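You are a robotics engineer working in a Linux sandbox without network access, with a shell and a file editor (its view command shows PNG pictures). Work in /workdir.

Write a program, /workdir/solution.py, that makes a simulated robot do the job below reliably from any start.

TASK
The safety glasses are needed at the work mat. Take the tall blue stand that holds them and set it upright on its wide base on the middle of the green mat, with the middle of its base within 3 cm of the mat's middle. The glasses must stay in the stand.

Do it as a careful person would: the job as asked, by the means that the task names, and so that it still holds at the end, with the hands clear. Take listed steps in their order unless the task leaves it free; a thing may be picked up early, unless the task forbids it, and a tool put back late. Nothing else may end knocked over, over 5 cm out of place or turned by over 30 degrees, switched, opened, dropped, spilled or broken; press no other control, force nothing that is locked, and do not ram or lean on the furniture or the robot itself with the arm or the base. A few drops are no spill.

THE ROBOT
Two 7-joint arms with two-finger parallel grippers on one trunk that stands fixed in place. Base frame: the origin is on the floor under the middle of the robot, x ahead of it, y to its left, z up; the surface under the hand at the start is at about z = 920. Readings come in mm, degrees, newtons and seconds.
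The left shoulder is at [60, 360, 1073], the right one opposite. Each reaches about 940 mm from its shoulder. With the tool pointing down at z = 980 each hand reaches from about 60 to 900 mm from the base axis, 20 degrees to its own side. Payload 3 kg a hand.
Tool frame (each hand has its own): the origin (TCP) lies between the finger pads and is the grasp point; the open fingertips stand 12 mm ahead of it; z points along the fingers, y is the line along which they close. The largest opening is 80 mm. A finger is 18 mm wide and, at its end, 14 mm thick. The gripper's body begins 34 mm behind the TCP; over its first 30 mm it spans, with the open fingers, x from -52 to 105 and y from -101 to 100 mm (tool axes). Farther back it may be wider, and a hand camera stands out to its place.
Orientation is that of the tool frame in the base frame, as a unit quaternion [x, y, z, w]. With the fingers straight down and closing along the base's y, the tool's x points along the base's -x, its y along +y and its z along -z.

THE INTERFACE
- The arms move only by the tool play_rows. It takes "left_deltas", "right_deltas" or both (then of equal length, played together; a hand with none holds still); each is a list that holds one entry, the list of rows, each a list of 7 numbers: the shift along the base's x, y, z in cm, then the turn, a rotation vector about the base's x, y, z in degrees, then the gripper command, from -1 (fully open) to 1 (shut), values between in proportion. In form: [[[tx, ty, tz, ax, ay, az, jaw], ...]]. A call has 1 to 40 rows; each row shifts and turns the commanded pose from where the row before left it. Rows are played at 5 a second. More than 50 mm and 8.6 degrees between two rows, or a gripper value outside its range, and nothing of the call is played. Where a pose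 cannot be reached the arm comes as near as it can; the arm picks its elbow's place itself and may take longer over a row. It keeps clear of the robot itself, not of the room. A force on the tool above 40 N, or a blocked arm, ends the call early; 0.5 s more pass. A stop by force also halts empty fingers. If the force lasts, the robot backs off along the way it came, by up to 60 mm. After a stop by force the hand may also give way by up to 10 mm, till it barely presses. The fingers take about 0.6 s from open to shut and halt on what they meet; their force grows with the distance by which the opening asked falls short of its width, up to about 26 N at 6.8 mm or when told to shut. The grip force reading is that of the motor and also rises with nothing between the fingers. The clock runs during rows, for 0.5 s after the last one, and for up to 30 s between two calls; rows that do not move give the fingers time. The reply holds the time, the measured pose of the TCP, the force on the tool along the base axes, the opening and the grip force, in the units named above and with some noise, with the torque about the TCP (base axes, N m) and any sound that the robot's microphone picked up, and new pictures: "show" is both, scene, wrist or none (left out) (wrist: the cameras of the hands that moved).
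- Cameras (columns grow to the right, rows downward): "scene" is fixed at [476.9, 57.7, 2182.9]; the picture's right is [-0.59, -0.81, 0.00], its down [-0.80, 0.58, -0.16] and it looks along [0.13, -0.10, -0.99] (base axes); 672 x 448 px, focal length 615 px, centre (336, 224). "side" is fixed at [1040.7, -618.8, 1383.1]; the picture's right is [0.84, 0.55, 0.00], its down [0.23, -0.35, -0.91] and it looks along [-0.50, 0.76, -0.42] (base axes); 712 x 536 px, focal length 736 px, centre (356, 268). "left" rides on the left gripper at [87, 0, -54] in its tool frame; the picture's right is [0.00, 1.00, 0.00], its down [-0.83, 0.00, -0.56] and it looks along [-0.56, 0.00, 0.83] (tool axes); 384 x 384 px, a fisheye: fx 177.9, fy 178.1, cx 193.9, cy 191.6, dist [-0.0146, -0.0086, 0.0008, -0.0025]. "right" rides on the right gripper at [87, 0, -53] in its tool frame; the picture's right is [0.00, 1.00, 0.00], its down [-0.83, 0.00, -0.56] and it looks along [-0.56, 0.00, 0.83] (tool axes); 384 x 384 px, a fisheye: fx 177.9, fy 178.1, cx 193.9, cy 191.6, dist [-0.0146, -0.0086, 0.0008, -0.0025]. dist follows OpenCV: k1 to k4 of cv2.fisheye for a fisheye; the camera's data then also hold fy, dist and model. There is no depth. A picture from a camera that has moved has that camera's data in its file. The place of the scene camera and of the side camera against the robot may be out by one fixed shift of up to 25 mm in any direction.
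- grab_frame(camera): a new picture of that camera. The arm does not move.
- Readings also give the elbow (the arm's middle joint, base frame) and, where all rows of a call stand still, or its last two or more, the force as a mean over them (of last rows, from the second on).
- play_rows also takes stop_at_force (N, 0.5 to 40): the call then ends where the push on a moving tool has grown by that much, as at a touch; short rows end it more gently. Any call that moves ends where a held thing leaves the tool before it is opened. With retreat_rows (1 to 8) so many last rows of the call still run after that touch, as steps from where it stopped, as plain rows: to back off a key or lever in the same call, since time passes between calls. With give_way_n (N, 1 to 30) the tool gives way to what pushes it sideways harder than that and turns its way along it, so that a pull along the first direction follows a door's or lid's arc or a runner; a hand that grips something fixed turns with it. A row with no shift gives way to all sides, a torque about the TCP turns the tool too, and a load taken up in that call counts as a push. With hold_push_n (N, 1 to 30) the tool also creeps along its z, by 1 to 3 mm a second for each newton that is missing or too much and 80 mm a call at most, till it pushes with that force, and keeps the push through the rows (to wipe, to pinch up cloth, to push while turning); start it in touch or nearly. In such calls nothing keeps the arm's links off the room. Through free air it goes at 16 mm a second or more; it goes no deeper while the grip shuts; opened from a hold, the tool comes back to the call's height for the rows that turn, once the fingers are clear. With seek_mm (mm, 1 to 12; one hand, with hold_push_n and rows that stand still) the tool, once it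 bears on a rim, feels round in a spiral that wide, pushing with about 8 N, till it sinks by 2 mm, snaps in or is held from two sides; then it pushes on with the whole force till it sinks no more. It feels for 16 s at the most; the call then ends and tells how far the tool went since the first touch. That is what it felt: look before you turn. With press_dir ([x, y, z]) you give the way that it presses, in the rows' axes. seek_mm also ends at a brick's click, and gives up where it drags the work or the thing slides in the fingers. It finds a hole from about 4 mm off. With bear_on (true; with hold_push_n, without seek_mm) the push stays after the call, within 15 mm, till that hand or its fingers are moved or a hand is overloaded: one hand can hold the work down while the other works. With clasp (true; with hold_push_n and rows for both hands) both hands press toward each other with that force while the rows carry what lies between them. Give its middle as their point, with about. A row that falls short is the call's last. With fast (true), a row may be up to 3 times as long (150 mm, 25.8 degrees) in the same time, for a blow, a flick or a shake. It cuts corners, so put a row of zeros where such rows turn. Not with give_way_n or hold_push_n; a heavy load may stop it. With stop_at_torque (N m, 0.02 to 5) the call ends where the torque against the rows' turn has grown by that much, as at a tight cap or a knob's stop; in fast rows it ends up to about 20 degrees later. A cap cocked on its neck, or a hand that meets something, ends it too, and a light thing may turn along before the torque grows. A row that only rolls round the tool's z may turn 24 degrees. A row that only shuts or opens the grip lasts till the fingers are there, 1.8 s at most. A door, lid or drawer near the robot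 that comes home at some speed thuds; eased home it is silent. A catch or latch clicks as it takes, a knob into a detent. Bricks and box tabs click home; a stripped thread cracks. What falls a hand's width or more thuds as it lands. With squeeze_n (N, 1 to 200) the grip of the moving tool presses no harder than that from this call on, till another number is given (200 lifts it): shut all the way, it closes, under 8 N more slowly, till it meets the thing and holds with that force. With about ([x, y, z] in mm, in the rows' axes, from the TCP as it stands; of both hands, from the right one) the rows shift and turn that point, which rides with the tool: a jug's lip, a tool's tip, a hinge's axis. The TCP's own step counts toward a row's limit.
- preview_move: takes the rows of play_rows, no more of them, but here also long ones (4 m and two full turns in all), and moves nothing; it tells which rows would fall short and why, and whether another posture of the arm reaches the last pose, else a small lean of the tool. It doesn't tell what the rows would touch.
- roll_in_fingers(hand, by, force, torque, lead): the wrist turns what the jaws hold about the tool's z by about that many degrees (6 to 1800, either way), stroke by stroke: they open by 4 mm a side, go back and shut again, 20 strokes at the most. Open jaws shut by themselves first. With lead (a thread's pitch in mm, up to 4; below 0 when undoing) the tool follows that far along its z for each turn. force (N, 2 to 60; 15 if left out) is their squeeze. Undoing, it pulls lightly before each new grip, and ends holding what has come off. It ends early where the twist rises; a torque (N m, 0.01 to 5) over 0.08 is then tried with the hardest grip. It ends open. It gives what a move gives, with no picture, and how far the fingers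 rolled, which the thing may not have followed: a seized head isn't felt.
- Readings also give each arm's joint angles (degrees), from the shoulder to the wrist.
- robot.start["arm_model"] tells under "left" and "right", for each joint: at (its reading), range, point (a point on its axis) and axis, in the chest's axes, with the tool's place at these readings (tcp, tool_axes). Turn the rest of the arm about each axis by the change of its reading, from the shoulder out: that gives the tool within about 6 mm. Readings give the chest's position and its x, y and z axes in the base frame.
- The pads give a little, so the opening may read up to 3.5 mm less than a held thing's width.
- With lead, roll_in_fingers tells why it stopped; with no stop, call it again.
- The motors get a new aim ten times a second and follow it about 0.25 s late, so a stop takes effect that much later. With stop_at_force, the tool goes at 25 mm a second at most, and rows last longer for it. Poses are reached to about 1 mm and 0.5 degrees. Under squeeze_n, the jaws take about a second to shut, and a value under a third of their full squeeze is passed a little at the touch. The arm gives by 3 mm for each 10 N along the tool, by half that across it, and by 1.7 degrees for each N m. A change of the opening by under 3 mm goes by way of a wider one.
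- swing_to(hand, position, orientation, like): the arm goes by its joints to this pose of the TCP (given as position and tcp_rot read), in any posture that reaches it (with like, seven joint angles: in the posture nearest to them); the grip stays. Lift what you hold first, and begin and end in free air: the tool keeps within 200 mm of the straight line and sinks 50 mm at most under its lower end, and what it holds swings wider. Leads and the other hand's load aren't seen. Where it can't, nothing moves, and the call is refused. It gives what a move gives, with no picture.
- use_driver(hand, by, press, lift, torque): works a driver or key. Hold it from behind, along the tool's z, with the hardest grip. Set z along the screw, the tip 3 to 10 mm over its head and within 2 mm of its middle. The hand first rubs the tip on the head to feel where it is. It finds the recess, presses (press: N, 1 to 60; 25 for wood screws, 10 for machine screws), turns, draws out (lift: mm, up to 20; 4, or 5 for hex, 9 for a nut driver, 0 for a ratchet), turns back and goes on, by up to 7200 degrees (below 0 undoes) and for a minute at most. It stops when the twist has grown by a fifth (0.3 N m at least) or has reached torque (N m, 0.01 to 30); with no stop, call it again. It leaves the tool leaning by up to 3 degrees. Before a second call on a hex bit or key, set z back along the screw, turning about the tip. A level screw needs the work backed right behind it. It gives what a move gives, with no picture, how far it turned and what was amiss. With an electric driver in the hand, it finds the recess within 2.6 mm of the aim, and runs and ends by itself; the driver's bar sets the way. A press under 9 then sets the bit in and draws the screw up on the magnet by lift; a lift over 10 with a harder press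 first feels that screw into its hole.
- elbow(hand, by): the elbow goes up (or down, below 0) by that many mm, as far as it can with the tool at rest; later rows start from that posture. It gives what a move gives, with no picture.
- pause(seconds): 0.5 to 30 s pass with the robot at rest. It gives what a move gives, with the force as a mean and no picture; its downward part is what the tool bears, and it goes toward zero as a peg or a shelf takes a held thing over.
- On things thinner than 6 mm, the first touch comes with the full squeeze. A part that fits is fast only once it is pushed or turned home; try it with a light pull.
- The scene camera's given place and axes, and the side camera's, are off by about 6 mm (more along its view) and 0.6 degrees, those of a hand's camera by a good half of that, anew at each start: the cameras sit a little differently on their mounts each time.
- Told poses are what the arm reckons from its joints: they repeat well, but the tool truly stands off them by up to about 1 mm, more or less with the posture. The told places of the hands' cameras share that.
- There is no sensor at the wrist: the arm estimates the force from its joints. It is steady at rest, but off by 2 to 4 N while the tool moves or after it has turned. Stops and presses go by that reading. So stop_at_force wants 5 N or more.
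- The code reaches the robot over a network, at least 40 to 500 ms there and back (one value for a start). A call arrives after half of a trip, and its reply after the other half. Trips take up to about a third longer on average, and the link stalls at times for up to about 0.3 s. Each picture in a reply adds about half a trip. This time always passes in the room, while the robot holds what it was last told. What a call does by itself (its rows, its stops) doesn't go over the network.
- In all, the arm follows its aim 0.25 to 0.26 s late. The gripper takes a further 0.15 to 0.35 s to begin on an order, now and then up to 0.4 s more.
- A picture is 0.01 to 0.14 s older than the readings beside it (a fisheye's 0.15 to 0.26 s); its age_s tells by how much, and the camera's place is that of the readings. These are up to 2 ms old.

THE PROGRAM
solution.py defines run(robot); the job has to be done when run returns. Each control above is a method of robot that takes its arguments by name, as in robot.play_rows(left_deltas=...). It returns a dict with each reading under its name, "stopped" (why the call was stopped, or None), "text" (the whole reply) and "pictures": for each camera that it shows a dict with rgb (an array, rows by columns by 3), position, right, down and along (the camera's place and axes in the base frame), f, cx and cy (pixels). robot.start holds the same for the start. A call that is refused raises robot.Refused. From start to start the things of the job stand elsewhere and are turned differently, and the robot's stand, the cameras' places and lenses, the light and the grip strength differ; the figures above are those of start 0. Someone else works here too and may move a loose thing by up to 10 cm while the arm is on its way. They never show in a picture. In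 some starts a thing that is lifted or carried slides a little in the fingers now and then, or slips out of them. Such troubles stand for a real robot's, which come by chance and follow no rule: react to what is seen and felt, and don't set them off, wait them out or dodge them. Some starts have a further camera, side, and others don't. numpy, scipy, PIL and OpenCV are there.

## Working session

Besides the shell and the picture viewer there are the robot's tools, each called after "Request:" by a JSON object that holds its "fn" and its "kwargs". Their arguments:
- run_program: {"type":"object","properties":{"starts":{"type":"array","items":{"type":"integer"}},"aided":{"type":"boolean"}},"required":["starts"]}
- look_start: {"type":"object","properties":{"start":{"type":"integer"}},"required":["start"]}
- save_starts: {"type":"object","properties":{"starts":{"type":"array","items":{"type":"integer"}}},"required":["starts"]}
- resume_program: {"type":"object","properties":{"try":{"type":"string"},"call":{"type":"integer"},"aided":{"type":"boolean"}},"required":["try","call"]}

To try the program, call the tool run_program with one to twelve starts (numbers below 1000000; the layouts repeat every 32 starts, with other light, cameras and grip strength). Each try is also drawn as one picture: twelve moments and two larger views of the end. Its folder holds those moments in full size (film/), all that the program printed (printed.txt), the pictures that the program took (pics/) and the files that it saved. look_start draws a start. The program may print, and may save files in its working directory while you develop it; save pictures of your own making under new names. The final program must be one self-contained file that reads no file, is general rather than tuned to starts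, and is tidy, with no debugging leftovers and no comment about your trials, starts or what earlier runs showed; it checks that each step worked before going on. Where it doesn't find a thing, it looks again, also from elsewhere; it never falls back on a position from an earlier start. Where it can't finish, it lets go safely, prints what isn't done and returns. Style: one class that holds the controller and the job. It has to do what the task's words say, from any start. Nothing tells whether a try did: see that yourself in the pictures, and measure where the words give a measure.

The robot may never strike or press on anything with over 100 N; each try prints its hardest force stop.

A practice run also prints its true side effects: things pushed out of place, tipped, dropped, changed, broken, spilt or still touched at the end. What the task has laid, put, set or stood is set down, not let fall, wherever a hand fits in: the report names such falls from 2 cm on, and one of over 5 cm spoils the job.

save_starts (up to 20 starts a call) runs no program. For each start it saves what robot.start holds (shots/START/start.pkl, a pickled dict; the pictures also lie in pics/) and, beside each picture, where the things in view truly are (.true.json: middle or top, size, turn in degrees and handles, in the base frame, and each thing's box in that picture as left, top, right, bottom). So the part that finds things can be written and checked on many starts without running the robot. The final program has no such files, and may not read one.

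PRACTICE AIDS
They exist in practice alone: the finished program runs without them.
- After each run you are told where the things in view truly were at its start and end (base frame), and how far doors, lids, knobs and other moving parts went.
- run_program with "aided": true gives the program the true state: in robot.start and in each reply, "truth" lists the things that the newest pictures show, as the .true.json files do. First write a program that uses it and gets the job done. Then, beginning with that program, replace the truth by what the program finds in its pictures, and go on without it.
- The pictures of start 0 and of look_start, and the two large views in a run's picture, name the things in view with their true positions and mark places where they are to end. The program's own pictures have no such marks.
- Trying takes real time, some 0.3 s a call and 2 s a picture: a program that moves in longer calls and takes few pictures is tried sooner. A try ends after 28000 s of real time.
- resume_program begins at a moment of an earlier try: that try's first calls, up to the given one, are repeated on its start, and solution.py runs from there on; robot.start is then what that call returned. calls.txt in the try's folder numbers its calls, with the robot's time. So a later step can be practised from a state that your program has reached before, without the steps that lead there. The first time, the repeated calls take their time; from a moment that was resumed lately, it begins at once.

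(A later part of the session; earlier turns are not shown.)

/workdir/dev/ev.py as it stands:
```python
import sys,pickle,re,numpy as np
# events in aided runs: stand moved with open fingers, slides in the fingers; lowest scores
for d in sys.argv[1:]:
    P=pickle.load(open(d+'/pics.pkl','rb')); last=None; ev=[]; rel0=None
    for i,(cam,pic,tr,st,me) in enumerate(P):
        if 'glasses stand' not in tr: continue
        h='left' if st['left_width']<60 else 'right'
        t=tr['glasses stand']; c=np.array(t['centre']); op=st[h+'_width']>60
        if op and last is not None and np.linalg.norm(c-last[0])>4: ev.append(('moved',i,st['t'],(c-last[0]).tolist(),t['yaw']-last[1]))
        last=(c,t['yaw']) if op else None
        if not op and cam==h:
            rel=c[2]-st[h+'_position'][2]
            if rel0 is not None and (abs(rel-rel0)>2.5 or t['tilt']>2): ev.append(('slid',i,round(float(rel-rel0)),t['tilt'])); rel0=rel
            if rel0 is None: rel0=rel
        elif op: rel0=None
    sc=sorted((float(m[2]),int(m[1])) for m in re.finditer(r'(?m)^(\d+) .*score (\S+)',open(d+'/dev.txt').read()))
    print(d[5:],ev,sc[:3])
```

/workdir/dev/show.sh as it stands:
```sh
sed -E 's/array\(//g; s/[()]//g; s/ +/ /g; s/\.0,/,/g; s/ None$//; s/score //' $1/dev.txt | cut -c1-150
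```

Request:
{"fn": "run_program", "kwargs": {"starts": [35,3200,3201,3202,3204,3205,3206,3207,3208,3209,3212,3214], "aided": true}}

```text
start 35: the program ran to its end; ended at 106 s after 86 calls; force stops 0; side effects: none; picture: runs/008_start35/film.png
truly, at the start (base frame, mm): glasses stand middle [773.0, 295.0, 1010.0], turned -90.0 degrees; silicone mat middle [636.0, -252.0, 921.0], its own corners [[485.0, -37.0, 921.0], [485.0, -462.0, 921.0], [784.0, -466.0, 921.0], [783.0, -41.0, 921.0]], 100% lying open; safety glasses middle [767.0, 283.0, 996.0], turned -90.0 degrees; safety glasses right arm middle [771.0, 274.0, 995.0], turned to 0.0 degrees (shut 0.0, open 90.0); safety glasses left arm middle [777.0, 274.0, 997.0], turned to 0.0 degrees (shut 0.0, open 90.0)
truly, at the end (base frame, mm): glasses stand middle [631.0, -250.0, 1012.0], turned -115.0 degrees; silicone mat middle [636.0, -252.0, 921.0], its own corners [[485.0, -37.0, 921.0], [485.0, -462.0, 921.0], [784.0, -466.0, 921.0], [783.0, -41.0, 921.0]], 100% lying open; safety glasses middle [621.0, -258.0, 998.0], turned -115.0 degrees; safety glasses right arm middle [621.0, -268.0, 997.0], turned to 0.0 degrees (shut 0.0, open 90.0); safety glasses left arm middle [626.0, -271.0, 998.0], turned to 0.0 degrees (shut 0.0, open 90.0)
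truly, parts that move: safety glasses right arm turns from 0 (shut) to 90 (open) degrees: 0 at the start, 0 to 0 on the way, 0 at the end; safety glasses left arm turns from 0 (shut) to 90 (open) degrees: 0 at the start, 0 to 0 on the way, 0 at the end; filament printer stop button slides from 0 (shut) to 2 (open) mm: -0 at the start, -0 to -0 on the way, -0 at the end; filament printer purge button slides from 0 (shut) to 2 (open) mm: -0 at the start, -0 to -0 on the way, -0 at the end; filament printer print button slides from 0 (shut) to 2 (open) mm: -0 at the start, -0 to -0 on the way, -0 at the end; filament printer power button slides from 0 (shut) to 2 (open) mm: -0 at the start, -0 to -0 on the way, -0 at the end
The stand is upright on the mat, 1 mm from its middle as measured.
Done: the glasses are in it and the hands are clear.

start 3200: the program ran to its end; ended at 65 s after 76 calls; force stops 0; side effects: none; picture: runs/008_start3200/film.png
truly, at the start (base frame, mm): glasses stand middle [809.0, 148.0, 1010.0], turned -90.0 degrees; silicone mat middle [636.0, -252.0, 921.0], its own corners [[485.0, -37.0, 921.0], [485.0, -462.0, 921.0], [784.0, -466.0, 921.0], [783.0, -41.0, 921.0]], 100% lying open; safety glasses middle [803.0, 136.0, 996.0], turned -90.0 degrees; safety glasses right arm middle [807.0, 127.0, 995.0], turned to 0.0 degrees (shut 0.0, open 90.0); safety glasses left arm middle [813.0, 127.0, 997.0], turned to 0.0 degrees (shut 0.0, open 90.0)
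truly, at the end (base frame, mm): glasses stand middle [642.0, -252.0, 1012.0], turned -115.0 degrees; silicone mat middle [636.0, -252.0, 921.0], its own corners [[485.0, -37.0, 921.0], [485.0, -462.0, 921.0], [784.0, -466.0, 921.0], [783.0, -41.0, 921.0]], 100% lying open; safety glasses middle [632.0, -260.0, 998.0], turned -115.0 degrees; safety glasses right arm middle [632.0, -270.0, 997.0], turned to 0.0 degrees (shut 0.0, open 90.0); safety glasses left arm middle [637.0, -272.0, 998.0], turned to 0.0 degrees (shut 0.0, open 90.0)
truly, parts that move: safety glasses right arm turns from 0 (shut) to 90 (open) degrees: 0 at the start, 0 to 0 on the way, 0 at the end; safety glasses left arm turns from 0 (shut) to 90 (open) degrees: 0 at the start, 0 to 0 on the way, 0 at the end
The stand is upright on the mat, 1 mm from its middle as measured.
Done: the glasses are in it and the hands are clear.

start 3201: the program ran to its end; ended at 69 s after 82 calls; force stops 0; side effects: none; picture: runs/008_start3201/film.png
truly, at the start (base frame, mm): glasses stand middle [773.0, 233.0, 1010.0], turned -90.0 degrees; silicone mat middle [636.0, -252.0, 921.0], its own corners [[485.0, -37.0, 921.0], [485.0, -462.0, 921.0], [784.0, -466.0, 921.0], [783.0, -41.0, 921.0]], 100% lying open; safety glasses middle [767.0, 221.0, 996.0], turned -90.0 degrees; safety glasses right arm middle [771.0, 212.0, 995.0], turned to 0.0 degrees (shut 0.0, open 90.0); safety glasses left arm middle [777.0, 212.0, 997.0], turned to 0.0 degrees (shut 0.0, open 90.0); filament printer stop button middle [687.0, 634.0, 975.0], slid to -0.0 (shut 0.0, open 2.0)
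truly, at the end (base frame, mm): glasses stand middle [635.0, -254.0, 1012.0], turned -115.0 degrees; silicone mat middle [636.0, -252.0, 921.0], its own corners [[485.0, -37.0, 921.0], [485.0, -462.0, 921.0], [784.0, -466.0, 921.0], [783.0, -41.0, 921.0]], 100% lying open; safety glasses middle [625.0, -263.0, 998.0], turned -115.0 degrees; safety glasses right arm middle [625.0, -272.0, 997.0], turned to 0.0 degrees (shut 0.0, open 90.0); safety glasses left arm middle [631.0, -275.0, 998.0], turned to 0.0 degrees (shut 0.0, open 90.0)
truly, parts that move: safety glasses right arm turns from 0 (shut) to 90 (open) degrees: 0 at the start, 0 to 0 on the way, 0 at the end; safety glasses left arm turns from 0 (shut) to 90 (open) degrees: 0 at the start, 0 to 0 on the way, 0 at the end; filament printer stop button slides from 0 (shut) to 2 (open) mm: -0 at the start, -0 to -0 on the way, -0 at the end; filament printer purge button slides from 0 (shut) to 2 (open) mm: -0 at the start, -0 to -0 on the way, -0 at the end
The stand is upright on the mat, 2 mm from its middle as measured.
Done: the glasses are in it and the hands are clear.

start 3202: the program ran to its end; ended at 68 s after 76 calls; force stops 0; side effects: none; picture: runs/008_start3202/film.png
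truly, at the start (base frame, mm): glasses stand middle [759.0, 198.0, 1010.0], turned -90.0 degrees; silicone mat middle [586.0, -202.0, 921.0], its own corners [[435.0, 13.0, 921.0], [435.0, -412.0, 921.0], [734.0, -416.0, 921.0], [733.0, 9.0, 921.0]], 100% lying open; safety glasses middle [753.0, 186.0, 996.0], turned -90.0 degrees; safety glasses right arm middle [757.0, 177.0, 995.0], turned to 0.0 degrees (shut 0.0, open 90.0); safety glasses left arm middle [763.0, 177.0, 997.0], turned to 0.0 degrees (shut 0.0, open 90.0)
truly, at the end (base frame, mm): glasses stand middle [587.0, -209.0, 1012.0], turned -115.0 degrees; silicone mat middle [586.0, -202.0, 921.0], its own corners [[435.0, 13.0, 921.0], [435.0, -412.0, 921.0], [734.0, -416.0, 921.0], [733.0, 9.0, 921.0]], 100% lying open; safety glasses middle [577.0, -217.0, 998.0], turned -115.0 degrees; safety glasses right arm middle [577.0, -227.0, 997.0], turned to 0.0 degrees (shut 0.0, open 90.0); safety glasses left arm middle [582.0, -230.0, 998.0], turned to 0.0 degrees (shut 0.0, open 90.0)
truly, parts that move: safety glasses right arm turns from 0 (shut) to 90 (open) degrees: 0 at the start, 0 to 0 on the way, 0 at the end; safety glasses left arm turns from 0 (shut) to 90 (open) degrees: 0 at the start, 0 to 0 on the way, 0 at the end
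The stand is upright on the mat, 2 mm from its middle as measured.
Done: the glasses are in it and the hands are clear.

start 3204: the program ran to its end; ended at 79 s after 74 calls; force stops 0; side effects: none; picture: runs/008_start3204/film.png
truly, at the start (base frame, mm): glasses stand middle [763.0, 148.0, 1010.0], turned -90.0 degrees; silicone mat middle [686.0, -252.0, 921.0], its own corners [[535.0, -37.0, 921.0], [535.0, -462.0, 921.0], [834.0, -466.0, 921.0], [833.0, -41.0, 921.0]], 100% lying open; safety glasses middle [757.0, 136.0, 996.0], turned -90.0 degrees; safety glasses right arm middle [761.0, 127.0, 995.0], turned to 0.0 degrees (shut 0.0, open 90.0); safety glasses left arm middle [767.0, 127.0, 997.0], turned to 0.0 degrees (shut 0.0, open 90.0)
truly, at the end (base frame, mm): glasses stand middle [688.0, -250.0, 1012.0], turned -115.0 degrees; silicone mat middle [686.0, -252.0, 921.0], its own corners [[535.0, -37.0, 921.0], [535.0, -462.0, 921.0], [834.0, -466.0, 921.0], [833.0, -41.0, 921.0]], 100% lying open; safety glasses middle [678.0, -258.0, 998.0], turned -115.0 degrees; safety glasses right arm middle [678.0, -268.0, 997.0], turned to 0.0 degrees (shut 0.0, open 90.0); safety glasses left arm middle [684.0, -271.0, 998.0], turned to 0.0 degrees (shut 0.0, open 90.0)
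truly, parts that move: safety glasses right arm turns from 0 (shut) to 90 (open) degrees: 0 at the start, 0 to 0 on the way, 0 at the end; safety glasses left arm turns from 0 (shut) to 90 (open) degrees: 0 at the start, 0 to 0 on the way, 0 at the end
The stand is upright on the mat, 2 mm from its middle as measured.
Done: the glasses are in it and the hands are clear.

start 3205: the program ran to its end; ended at 62 s after 68 calls; force stops 0; side effects: none; picture: runs/008_start3205/film.png
truly, at the start (base frame, mm): glasses stand middle [723.0, 93.0, 1010.0], turned -90.0 degrees; silicone mat middle [586.0, -202.0, 921.0], its own corners [[435.0, 13.0, 921.0], [435.0, -412.0, 921.0], [734.0, -416.0, 921.0], [733.0, 9.0, 921.0]], 100% lying open; safety glasses middle [717.0, 81.0, 996.0], turned -90.0 degrees; safety glasses right arm middle [721.0, 72.0, 995.0], turned to 0.0 degrees (shut 0.0, open 90.0); safety glasses left arm middle [727.0, 72.0, 997.0], turned to 0.0 degrees (shut 0.0, open 90.0)
truly, at the end (base frame, mm): glasses stand middle [588.0, -203.0, 1012.0], turned -115.0 degrees; silicone mat middle [586.0, -202.0, 921.0], its own corners [[435.0, 13.0, 921.0], [435.0, -412.0, 921.0], [734.0, -416.0, 921.0], [733.0, 9.0, 921.0]], 100% lying open; safety glasses middle [578.0, -212.0, 998.0], turned -115.0 degrees; safety glasses right arm middle [578.0, -221.0, 997.0], turned to 0.0 degrees (shut 0.0, open 90.0); safety glasses left arm middle [583.0, -224.0, 998.0], turned to 0.0 degrees (shut 0.0, open 90.0)
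truly, parts that move: safety glasses right arm turns from 0 (shut) to 90 (open) degrees: 0 at the start, 0 to 0 on the way, 0 at the end; safety glasses left arm turns from 0 (shut) to 90 (open) degrees: 0 at the start, 0 to 0 on the way, 0 at the end
The stand is upright on the mat, 1 mm from its middle as measured.
Done: the glasses are in it and the hands are clear.

start 3206: the program ran to its end; ended at 74 s after 72 calls; force stops 0; side effects: none; picture: runs/008_start3206/film.png
truly, at the start (base frame, mm): glasses stand middle [654.0, 148.0, 1010.0], turned -90.0 degrees; silicone mat middle [636.0, -252.0, 921.0], its own corners [[485.0, -37.0, 921.0], [485.0, -462.0, 921.0], [784.0, -466.0, 921.0], [783.0, -41.0, 921.0]], 100% lying open; safety glasses middle [648.0, 136.0, 996.0], turned -90.0 degrees; safety glasses left arm middle [658.0, 127.0, 997.0], turned to 0.0 degrees (shut 0.0, open 90.0); safety glasses right arm middle [652.0, 127.0, 995.0], turned to 0.0 degrees (shut 0.0, open 90.0); filament printer stop button middle [687.0, 634.0, 975.0], slid to -0.0 (shut 0.0, open 2.0)
truly, at the end (base frame, mm): glasses stand middle [645.0, -251.0, 1012.0], turned -115.0 degrees; silicone mat middle [636.0, -252.0, 921.0], its own corners [[485.0, -37.0, 921.0], [485.0, -462.0, 921.0], [784.0, -466.0, 921.0], [783.0, -41.0, 921.0]], 100% lying open; safety glasses middle [635.0, -259.0, 998.0], turned -115.0 degrees; safety glasses right arm middle [635.0, -269.0, 997.0], turned to 0.0 degrees (shut 0.0, open 90.0); safety glasses left arm middle [640.0, -271.0, 998.0], turned to 0.0 degrees (shut 0.0, open 90.0)
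truly, parts that move: safety glasses left arm turns from 0 (shut) to 90 (open) degrees: 0 at the start, 0 to 0 on the way, 0 at the end; safety glasses right arm turns from 0 (shut) to 90 (open) degrees: 0 at the start, 0 to 0 on the way, 0 at the end; filament printer stop button slides from 0 (shut) to 2 (open) mm: -0 at the start, -0 to -0 on the way, -0 at the end
The stand is upright on the mat, 4 mm from its middle as measured.
Done: the glasses are in it and the hands are clear.

start 3207: the program ran to its end; ended at 68 s after 70 calls; force stops 0; side effects: none; picture: runs/008_start3207/film.png
truly, at the start (base frame, mm): glasses stand middle [773.0, 133.0, 1010.0], turned -90.0 degrees; silicone mat middle [636.0, -202.0, 921.0], its own corners [[485.0, 13.0, 921.0], [485.0, -412.0, 921.0], [784.0, -416.0, 921.0], [783.0, 9.0, 921.0]], 100% lying open; safety glasses middle [767.0, 121.0, 996.0], turned -90.0 degrees; safety glasses right arm middle [771.0, 112.0, 995.0], turned to 0.0 degrees (shut 0.0, open 90.0); safety glasses left arm middle [777.0, 112.0, 997.0], turned to 0.0 degrees (shut 0.0, open 90.0)
truly, at the end (base frame, mm): glasses stand middle [632.0, -202.0, 1012.0], turned -114.0 degrees; silicone mat middle [636.0, -202.0, 921.0], its own corners [[485.0, 13.0, 921.0], [485.0, -412.0, 921.0], [784.0, -416.0, 921.0], [783.0, 9.0, 921.0]], 100% lying open; safety glasses middle [622.0, -211.0, 998.0], turned -114.0 degrees; safety glasses right arm middle [622.0, -220.0, 997.0], turned to 0.0 degrees (shut 0.0, open 90.0); safety glasses left arm middle [627.0, -223.0, 998.0], turned to 0.0 degrees (shut 0.0, open 90.0)
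truly, parts that move: safety glasses right arm turns from 0 (shut) to 90 (open) degrees: 0 at the start, 0 to 0 on the way, 0 at the end; safety glasses left arm turns from 0 (shut) to 90 (open) degrees: 0 at the start, 0 to 0 on the way, 0 at the end
The stand is upright on the mat, 0 mm from its middle as measured.
Done: the glasses are in it and the hands are clear.

start 3208: the program ran to its end; ended at 69 s after 82 calls; force stops 0; side effects: none; picture: runs/008_start3208/film.png
truly, at the start (base frame, mm): glasses stand middle [945.0, 248.0, 1010.0], turned -90.0 degrees; silicone mat middle [636.0, -152.0, 921.0], its own corners [[485.0, 63.0, 921.0], [485.0, -362.0, 921.0], [784.0, -366.0, 921.0], [783.0, 59.0, 921.0]], 100% lying open; safety glasses middle [939.0, 236.0, 996.0], turned -90.0 degrees
truly, at the end (base frame, mm): glasses stand middle [632.0, -154.0, 1012.0], turned -115.0 degrees; silicone mat middle [636.0, -152.0, 921.0], its own corners [[485.0, 63.0, 921.0], [485.0, -362.0, 921.0], [784.0, -366.0, 921.0], [783.0, 59.0, 921.0]], 100% lying open; safety glasses middle [622.0, -162.0, 998.0], turned -115.0 degrees; safety glasses right arm middle [622.0, -172.0, 997.0], turned to 0.0 degrees (shut 0.0, open 90.0); safety glasses left arm middle [627.0, -174.0, 998.0], turned to 0.0 degrees (shut 0.0, open 90.0)
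truly, parts that move: safety glasses right arm turns from 0 (shut) to 90 (open) degrees: 0 at the start, 0 to 0 on the way, 0 at the end; safety glasses left arm turns from 0 (shut) to 90 (open) degrees: 0 at the start, 0 to 0 on the way, 0 at the end
The stand is upright on the mat, 1 mm from its middle as measured.
Done: the glasses are in it and the hands are clear.

start 3209: the program ran to its end; ended at 156 s after 112 calls; force stops 0; side effects: none; picture: runs/008_start3209/film.png
truly, at the start (base frame, mm): glasses stand middle [773.0, 334.0, 1010.0], turned -90.0 degrees; silicone mat middle [636.0, -252.0, 921.0], its own corners [[485.0, -37.0, 921.0], [485.0, -462.0, 921.0], [784.0, -466.0, 921.0], [783.0, -41.0, 921.0]], 100% lying open; filament printer print button middle [683.0, 699.0, 975.0], slid to -0.0 (shut 0.0, open 2.0); filament printer purge button middle [685.0, 666.0, 975.0], slid to -0.0 (shut 0.0, open 2.0); filament printer power button middle [681.0, 732.0, 975.0], slid to -0.0 (shut 0.0, open 2.0); filament printer stop button middle [687.0, 634.0, 975.0], slid to -0.0 (shut 0.0, open 2.0)
truly, at the end (base frame, mm): glasses stand middle [637.0, -256.0, 1012.0], turned -115.0 degrees; silicone mat middle [636.0, -252.0, 921.0], its own corners [[485.0, -37.0, 921.0], [485.0, -462.0, 921.0], [784.0, -466.0, 921.0], [783.0, -41.0, 921.0]], 100% lying open; safety glasses middle [625.0, -266.0, 998.0], turned -115.0 degrees; safety glasses right arm middle [625.0, -276.0, 997.0], turned to 0.0 degrees (shut 0.0, open 90.0); safety glasses left arm middle [630.0, -278.0, 998.0], turned to 0.0 degrees (shut 0.0, open 90.0)
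truly, parts that move: filament printer print button slides from 0 (shut) to 2 (open) mm: -0 at the start, -0 to -0 on the way, -0 at the end; filament printer purge button slides from 0 (shut) to 2 (open) mm: -0 at the start, -0 to -0 on the way, -0 at the end; filament printer power button slides from 0 (shut) to 2 (open) mm: -0 at the start, -0 to -0 on the way, -0 at the end; filament printer stop button slides from 0 (shut) to 2 (open) mm: -0 at the start, -0 to -0 on the way, -0 at the end; safety glasses right arm turns from 0 (shut) to 90 (open) degrees: 0 at the start, 0 to 0 on the way, 0 at the end; safety glasses left arm turns from 0 (shut) to 90 (open) degrees: 0 at the start, 0 to 0 on the way, 0 at the end
The stand slipped or was held up; setting it down to grip it anew.
The stand is upright on the mat, 2 mm from its middle as measured.
Done: the glasses are in it and the hands are clear.

start 3212: the program ran to its end; ended at 84 s after 74 calls; force stops 0; side effects: none; picture: runs/008_start3212/film.png
truly, at the start (base frame, mm): glasses stand middle [575.0, 198.0, 1010.0], turned -90.0 degrees; silicone mat middle [636.0, -202.0, 921.0], its own corners [[485.0, 13.0, 921.0], [485.0, -412.0, 921.0], [784.0, -416.0, 921.0], [783.0, 9.0, 921.0]], 100% lying open; safety glasses middle [569.0, 186.0, 996.0], turned -90.0 degrees; safety glasses right arm middle [573.0, 177.0, 995.0], turned to 0.0 degrees (shut 0.0, open 90.0); safety glasses left arm middle [579.0, 177.0, 997.0], turned to 0.0 degrees (shut 0.0, open 90.0)
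truly, at the end (base frame, mm): glasses stand middle [632.0, -201.0, 1012.0], turned -115.0 degrees; silicone mat middle [636.0, -202.0, 921.0], its own corners [[485.0, 13.0, 921.0], [485.0, -412.0, 921.0], [784.0, -416.0, 921.0], [783.0, 9.0, 921.0]], 100% lying open; safety glasses middle [622.0, -210.0, 998.0], turned -115.0 degrees; safety glasses right arm middle [622.0, -220.0, 997.0], turned to 0.0 degrees (shut 0.0, open 90.0); safety glasses left arm middle [627.0, -222.0, 998.0], turned to 0.0 degrees (shut 0.0, open 90.0)
truly, parts that move: safety glasses right arm turns from 0 (shut) to 90 (open) degrees: 0 at the start, 0 to 0 on the way, 0 at the end; safety glasses left arm turns from 0 (shut) to 90 (open) degrees: 0 at the start, 0 to 0 on the way, 0 at the end
The stand is upright on the mat, 1 mm from its middle as measured.
Done: the glasses are in it and the hands are clear.

start 3214: the program ran to its end; ended at 96 s after 80 calls; force stops 0; side effects: none; picture: runs/008_start3214/film.png
truly, at the start (base frame, mm): glasses stand middle [907.0, 148.0, 1010.0], turned -90.0 degrees; silicone mat middle [636.0, -252.0, 921.0], its own corners [[485.0, -37.0, 921.0], [485.0, -462.0, 921.0], [784.0, -466.0, 921.0], [783.0, -41.0, 921.0]], 100% lying open; safety glasses middle [901.0, 136.0, 996.0], turned -90.0 degrees; safety glasses right arm middle [905.0, 127.0, 995.0], turned to 0.0 degrees (shut 0.0, open 90.0)
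truly, at the end (base frame, mm): glasses stand middle [642.0, -250.0, 1012.0], turned -116.0 degrees; silicone mat middle [636.0, -252.0, 921.0], its own corners [[485.0, -37.0, 921.0], [485.0, -462.0, 921.0], [784.0, -466.0, 921.0], [783.0, -41.0, 921.0]], 100% lying open; safety glasses middle [631.0, -258.0, 998.0], turned -116.0 degrees; safety glasses right arm middle [631.0, -268.0, 997.0], turned to 0.0 degrees (shut 0.0, open 90.0); safety glasses left arm middle [637.0, -270.0, 998.0], turned to 0.0 degrees (shut 0.0, open 90.0)
truly, parts that move: safety glasses right arm turns from 0 (shut) to 90 (open) degrees: 0 at the start, 0 to 0 on the way, 0 at the end; safety glasses left arm turns from 0 (shut) to 90 (open) degrees: 0 at the start, 0 to 0 on the way, 0 at the end
The stand is upright on the mat, 2 mm from its middle as measured.
Done: the glasses are in it and the hands are clear.
```

```bash
cd /workdir && python3 dev/ev.py runs/008_*; sh dev/show.sh runs/008_start3209 | grep -v '^mat' | sed -n 1,60p
```

```text
008_start3200 [] [(0.8, 28), (0.8, 29), (0.8, 30)]
008_start3201 [] [(0.78, 31), (0.78, 32), (0.78, 33)]
008_start3202 [] [(0.81, 15), (0.84, 21), (0.84, 23)]
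008_start3204 [] [(0.77, 26), (0.77, 27), (0.77, 28)]
008_start3205 [] [(0.73, 26), (0.73, 33), (0.75, 27)]
008_start3206 [] [(0.79, 15), (0.8, 31), (0.8, 32)]
008_start3207 [] [(0.77, 30), (0.78, 27), (0.78, 28)]
008_start3208 [] [(0.82, 8), (0.82, 34), (0.83, 31)]
008_start3209 [('slid', 19, -22, 0)] [(0.76, 19), (0.79, 20), (0.82, 16)]
008_start3212 [] [(0.8, 27), (0.8, 28), (0.8, 29)]
008_start3214 [] [(0.78, 33), (0.78, 34), (0.78, 35)]
008_start35 [] [(0.72, 34), (0.72, 40), (0.73, 35)]
5 best t 11.1 0.96 [ 780.3, 335.5, 1011.2], [-0.1, 0. , 0. ] [773, 334, 1010.0], 0, 0 79.9
8 fit t 22.0 0.89 [ 779.6, 336.1, 1012.4], [0.5, 0. , 0. ] [773, 334, 1010.0], 0, 0 79.9
8 fit t 22.0 0.91 [ 778.5, 338.6, 1012.3], [-0.1, 0. , 0. ] [773, 334, 1010.0], 0, 0 79.9
8 fit t 22.0 0.88 [ 779. , 333.7, 1011.9], [0.4, 0. , 0. ] [773, 334, 1010.0], 0, 0 79.9
cal {'left': [-0.6, -2.7, -5.3]}
10 best t 22.0 0.89 [ 773.8, 335.6, 1009.7], [0.3, 0. , 0. ] [773, 334, 1010.0], 0, 0 79.9
plan left [ 0.8, 0. , -0.6, 12. , 7.3, 167. ], [ 636.5, -255.1, 920. ], np.float64-25.082001716074906
11 fit t 28.7 0.96 [ 773.3, 335.3, 1010.2], [-0.1, 0. , 0. ] [773, 334, 1010.0], 0, 0 79.9
12 fit t 31.7 0.96 [ 773.2, 335.3, 1009.7], [-0., 0., 0.] [773, 334, 1010.0], 0, 0 79.9
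13 fit t 34.4 0.96 [ 772.6, 335.5, 1010.1], [0.1, 0. , 0. ] [773, 334, 1010.0], 0, 0 79.9
14 fit t 37.2 0.87 [ 772.5, 335.3, 1009.9], [-0.3, -0. , 0. ] [773, 334, 1010.0], 0, 0 79.9
15 fit t 39.9 0.84 [ 772.5, 335.2, 1009.5], [-0.4, -0. , 0. ] [773, 334, 1010.0], 0, 0 79.9
16 fit t 43.2 0.82 [ 772.4, 336.6, 1010. ], [-0.4, 0.2, -0.4] [773, 335, 1010.0], 0, 1 38.0
17 best t 45.7 0.82 [ 771.8, 336.8, 1030.6], [-0.2, -0.2, -0.5] [772, 335, 1031.0], 0, 1 38.0
18 best t 48.3 0.84 [ 766.5, 313.1, 1030.6], [-1. , 0.2, -0.5] [767, 312, 1031.0], -1, 1 38.0
19 best t 50.9 0.76 [ 766.7, 289. , 1009.4], [-2.2, -1.2, 0.2] [767, 288, 1010.0], -2, 0 37.6
20 best t 53.8 0.79 [ 768.6, 289. , 1009.5], [-2.2, -0.6, 0.1] [769, 287, 1010.0], -2, 1 37.6 stopped in row 3 left hand: the force on the tool change
22 best t 60.5 0.96 [ 769.1, 288.8, 1009.7], [-2.1, 0. , 0. ] [768, 288, 1010.0], -2, 0 79.6
plan left [ 0.8, 0. , -0.6, 12. , 7.3, 167. ], [ 636.4, -255. , 920. ], np.float64-25.082001716074906
23 fit t 65.7 0.95 [ 769.7, 289. , 1009.6], [-2.3, 0. , 0. ] [768, 288, 1010.0], -2, 0 79.6
24 fit t 68.5 0.96 [ 768.9, 289.2, 1009.5], [-2.3, 0. , -0. ] [768, 288, 1010.0], -2, 0 79.6
25 fit t 71.3 0.97 [ 768.4, 289. , 1009.6], [-2.5, 0. , 0. ] [768, 288, 1010.0], -2, 0 79.6
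26 fit t 74.2 0.87 [ 768.3, 289.2, 1010. ], [-2.2, 0. , 0. ] [768, 288, 1010.0], -2, 0 79.6
27 fit t 76.9 0.88 [ 768.6, 288.9, 1010. ], [-2.8, 0. , 0. ] [768, 288, 1010.0], -2, 0 79.6
28 fit t 80.2 0.86 [ 768.3, 290.4, 1010.2], [-2.6, 0. , -0.6] [768, 289, 1010.0], -2, 1 38.0
29 best t 82.4 0.86 [ 768. , 290.3, 1030.3], [-2.7, 0.1, -0.6] [768, 289, 1031.0], -2, 1 38.0
30 best t 85.1 0.86 [ 762.9, 266.1, 1030.4], [-3.7, 0.1, -0.6] [763, 264, 1031.0], -3, 1 38.0
31 best t 87.5 0.86 [ 757.5, 242.6, 1029.9], [-4.6, -0.1, -0.7] [757, 241, 1030.0], -4, 1 38.0
32 best t 90.2 0.86 [ 750.6, 219. , 1029.6], [-5.9, 0.2, -0.4] [751, 218, 1030.0], -6, 0 38.0
33 best t 92.8 0.86 [ 745.5, 195.4, 1029.6], [-6.9, 0.1, -0.4] [746, 194, 1030.0], -7, 0 38.0
34 best t 95.5 0.86 [ 739. , 173.3, 1030.2], [-8. , 0.1, 0.1] [739, 172, 1030.0], -8, 0 38.0
35 best t 98.0 0.86 [ 734.2, 148.3, 1029.5], [-8.6, -0. , -0.4] [734, 147, 1030.0], -8, 0 38.0
36 best t 100.6 0.86 [ 727.6, 123.8, 1030.7], [-9.6, 0.3, -0.1] [727, 122, 1031.0], -9, 0 38.0
37 best t 103.2 0.87 [ 722.6, 101.6, 1029.8], [-10.8, 0.1, -0.1] [723, 100, 1030.0], -10, 0 38.0
38 best t 105.8 0.87 [ 717. , 77.1, 1029.3], [-11.9, -0.1, -0.6] [717, 76, 1030.0], -11, 1 38.0
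39 best t 108.4 0.86 [ 711.2, 53.9, 1030.1], [-12.8, -0. , -0.1] [711, 52, 1030.0], -12, 0 38.0
40 best t 110.9 0.86 [ 705.2, 30.4, 1030.7], [-13.3, -0.1, -0.2] [705, 29, 1031.0], -13, 0 38.0
41 best t 113.4 0.87 [ 699.4, 6.8, 1029.9], [-14.7, -0.1, -0.1] [699, 5, 1030.0], -14, 0 38.0
42 best t 116.3 0.86 [ 693.7, -16.9, 1029.6], [-15.8, -0.1, -0.2] [694, -18, 1030.0], -15, 0 38.0
43 best t 118.7 0.86 [ 687.5, -40.6, 1029.8], [-16.9, 0.4, -0.3] [687, -42, 1030.0], -16, 0 38.0
44 best t 121.1 0.86 [ 682.5, -64.8, 1030. ], [-17.3, -0.2, -0.1] [682, -66, 1031.0], -17, 0 38.0
45 best t 123.7 0.86 [ 676.7, -87.3, 1029.3], [-18.6, 0. , -0.2] [677, -89, 1030.0], -18, 0 38.0
46 best t 126.1 0.85 [ 670.8, -111.5, 1030.7], [-19.5, -0.1, -0.1] [671, -113, 1031.0], -19, 0 38.0
47 best t 128.6 0.85 [ 665.5, -136.2, 1029.8], [-20.5, -0.2, -0.5] [665, -138, 1030.0], -20, 1 38.0
48 best t 131.1 0.86 [ 658.7, -158.3, 1030. ], [-21.8, 0.3, -0.1] [659, -160, 1030.0], -21, 0 38.0
49 best t 133.7 0.87 [ 654.1, -183.1, 1029.6], [-22.3, -0.3, -0.4] [654, -185, 1030.0], -22, 0 38.0
50 best t 136.1 0.87 [ 647.7, -207. , 1030.1], [-23.7, -0.2, -0.3] [648, -208, 1030.0], -23, 0 38.0
51 best t 138.5 0.87 [ 642.3, -229.8, 1029.9], [-24.2, -0.1, 0.1] [642, -231, 1030.0], -24, 0 38.0
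52 best t 141.1 0.87 [ 636.6, -253.5, 1028.9], [-25.6, -0.1, -0.5] [636, -255, 1029.0], -25, 0 38.0
54 best t 146.2 0.86 [ 636.4, -253.6, 1011.5], [-25.6, -0. , -0.5] [636, -255, 1012.0], -25, 0 38.0 stopped in row 12 left hand: the force on the tool
56 best t 152.9 0.96 [ 638. , -255.1, 1011.1], [-25.4, 0. , -0. ] [637, -256, 1012.0], -25, 0 79.9
```

View /workdir/runs/008_start3209/film.png

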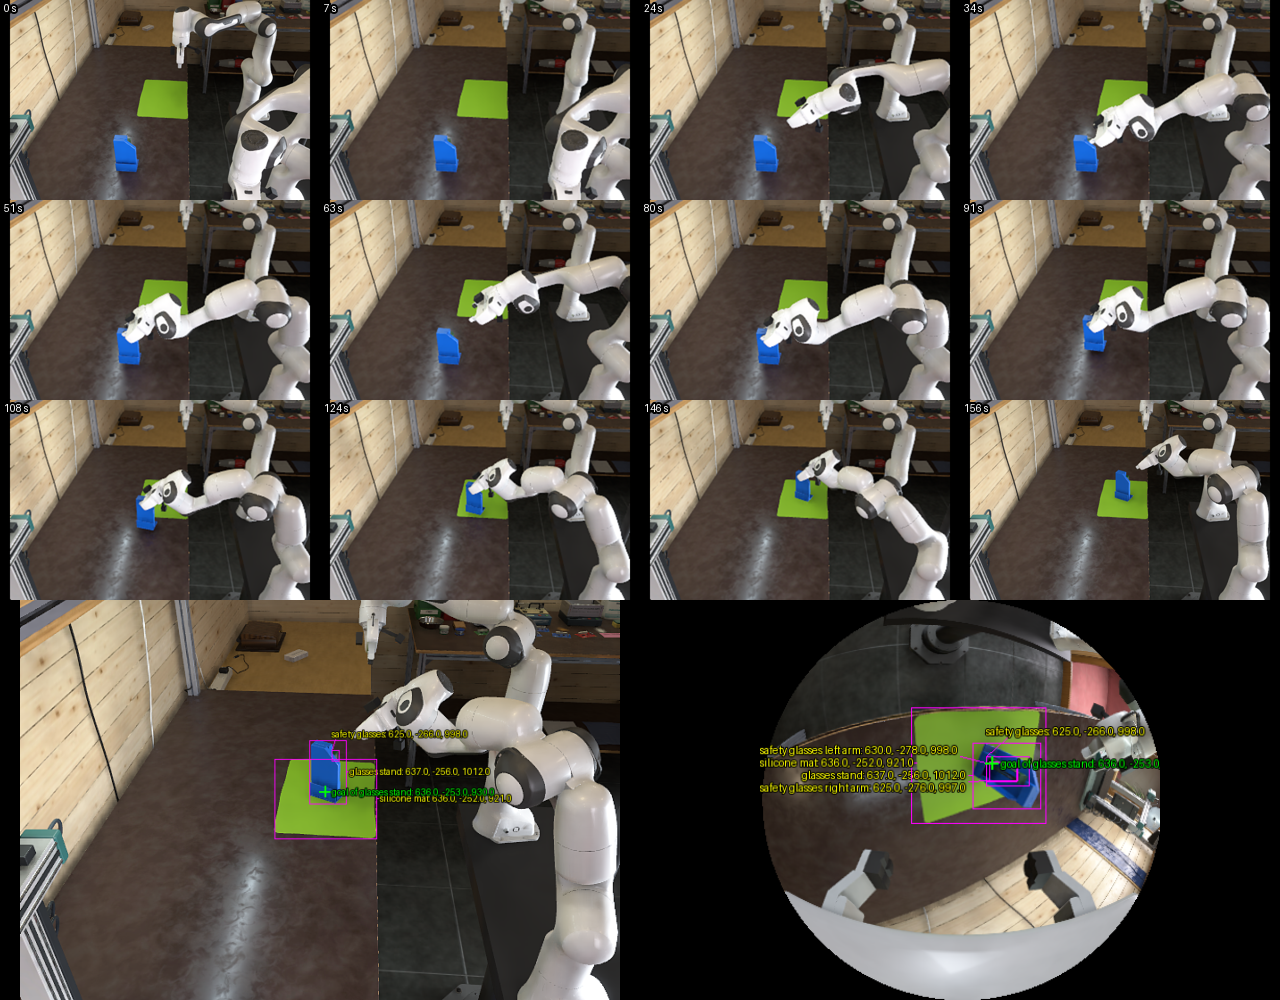

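```bash
cd /workdir && cp dev/core.py solution.py && python3 -m py_compile solution.py && grep -nE 'truth|open\(|pickle|imwrite|start [0-9]|debug|TODO' solution.py; awk 'length>101' solution.py; python3 -m pyflakes solution.py 2>&1 | head; md5sum solution.py
```

```text
python3.13: No module named pyflakes
68a43ab9afc2c1d1c598bacd60529b74  solution.py
```

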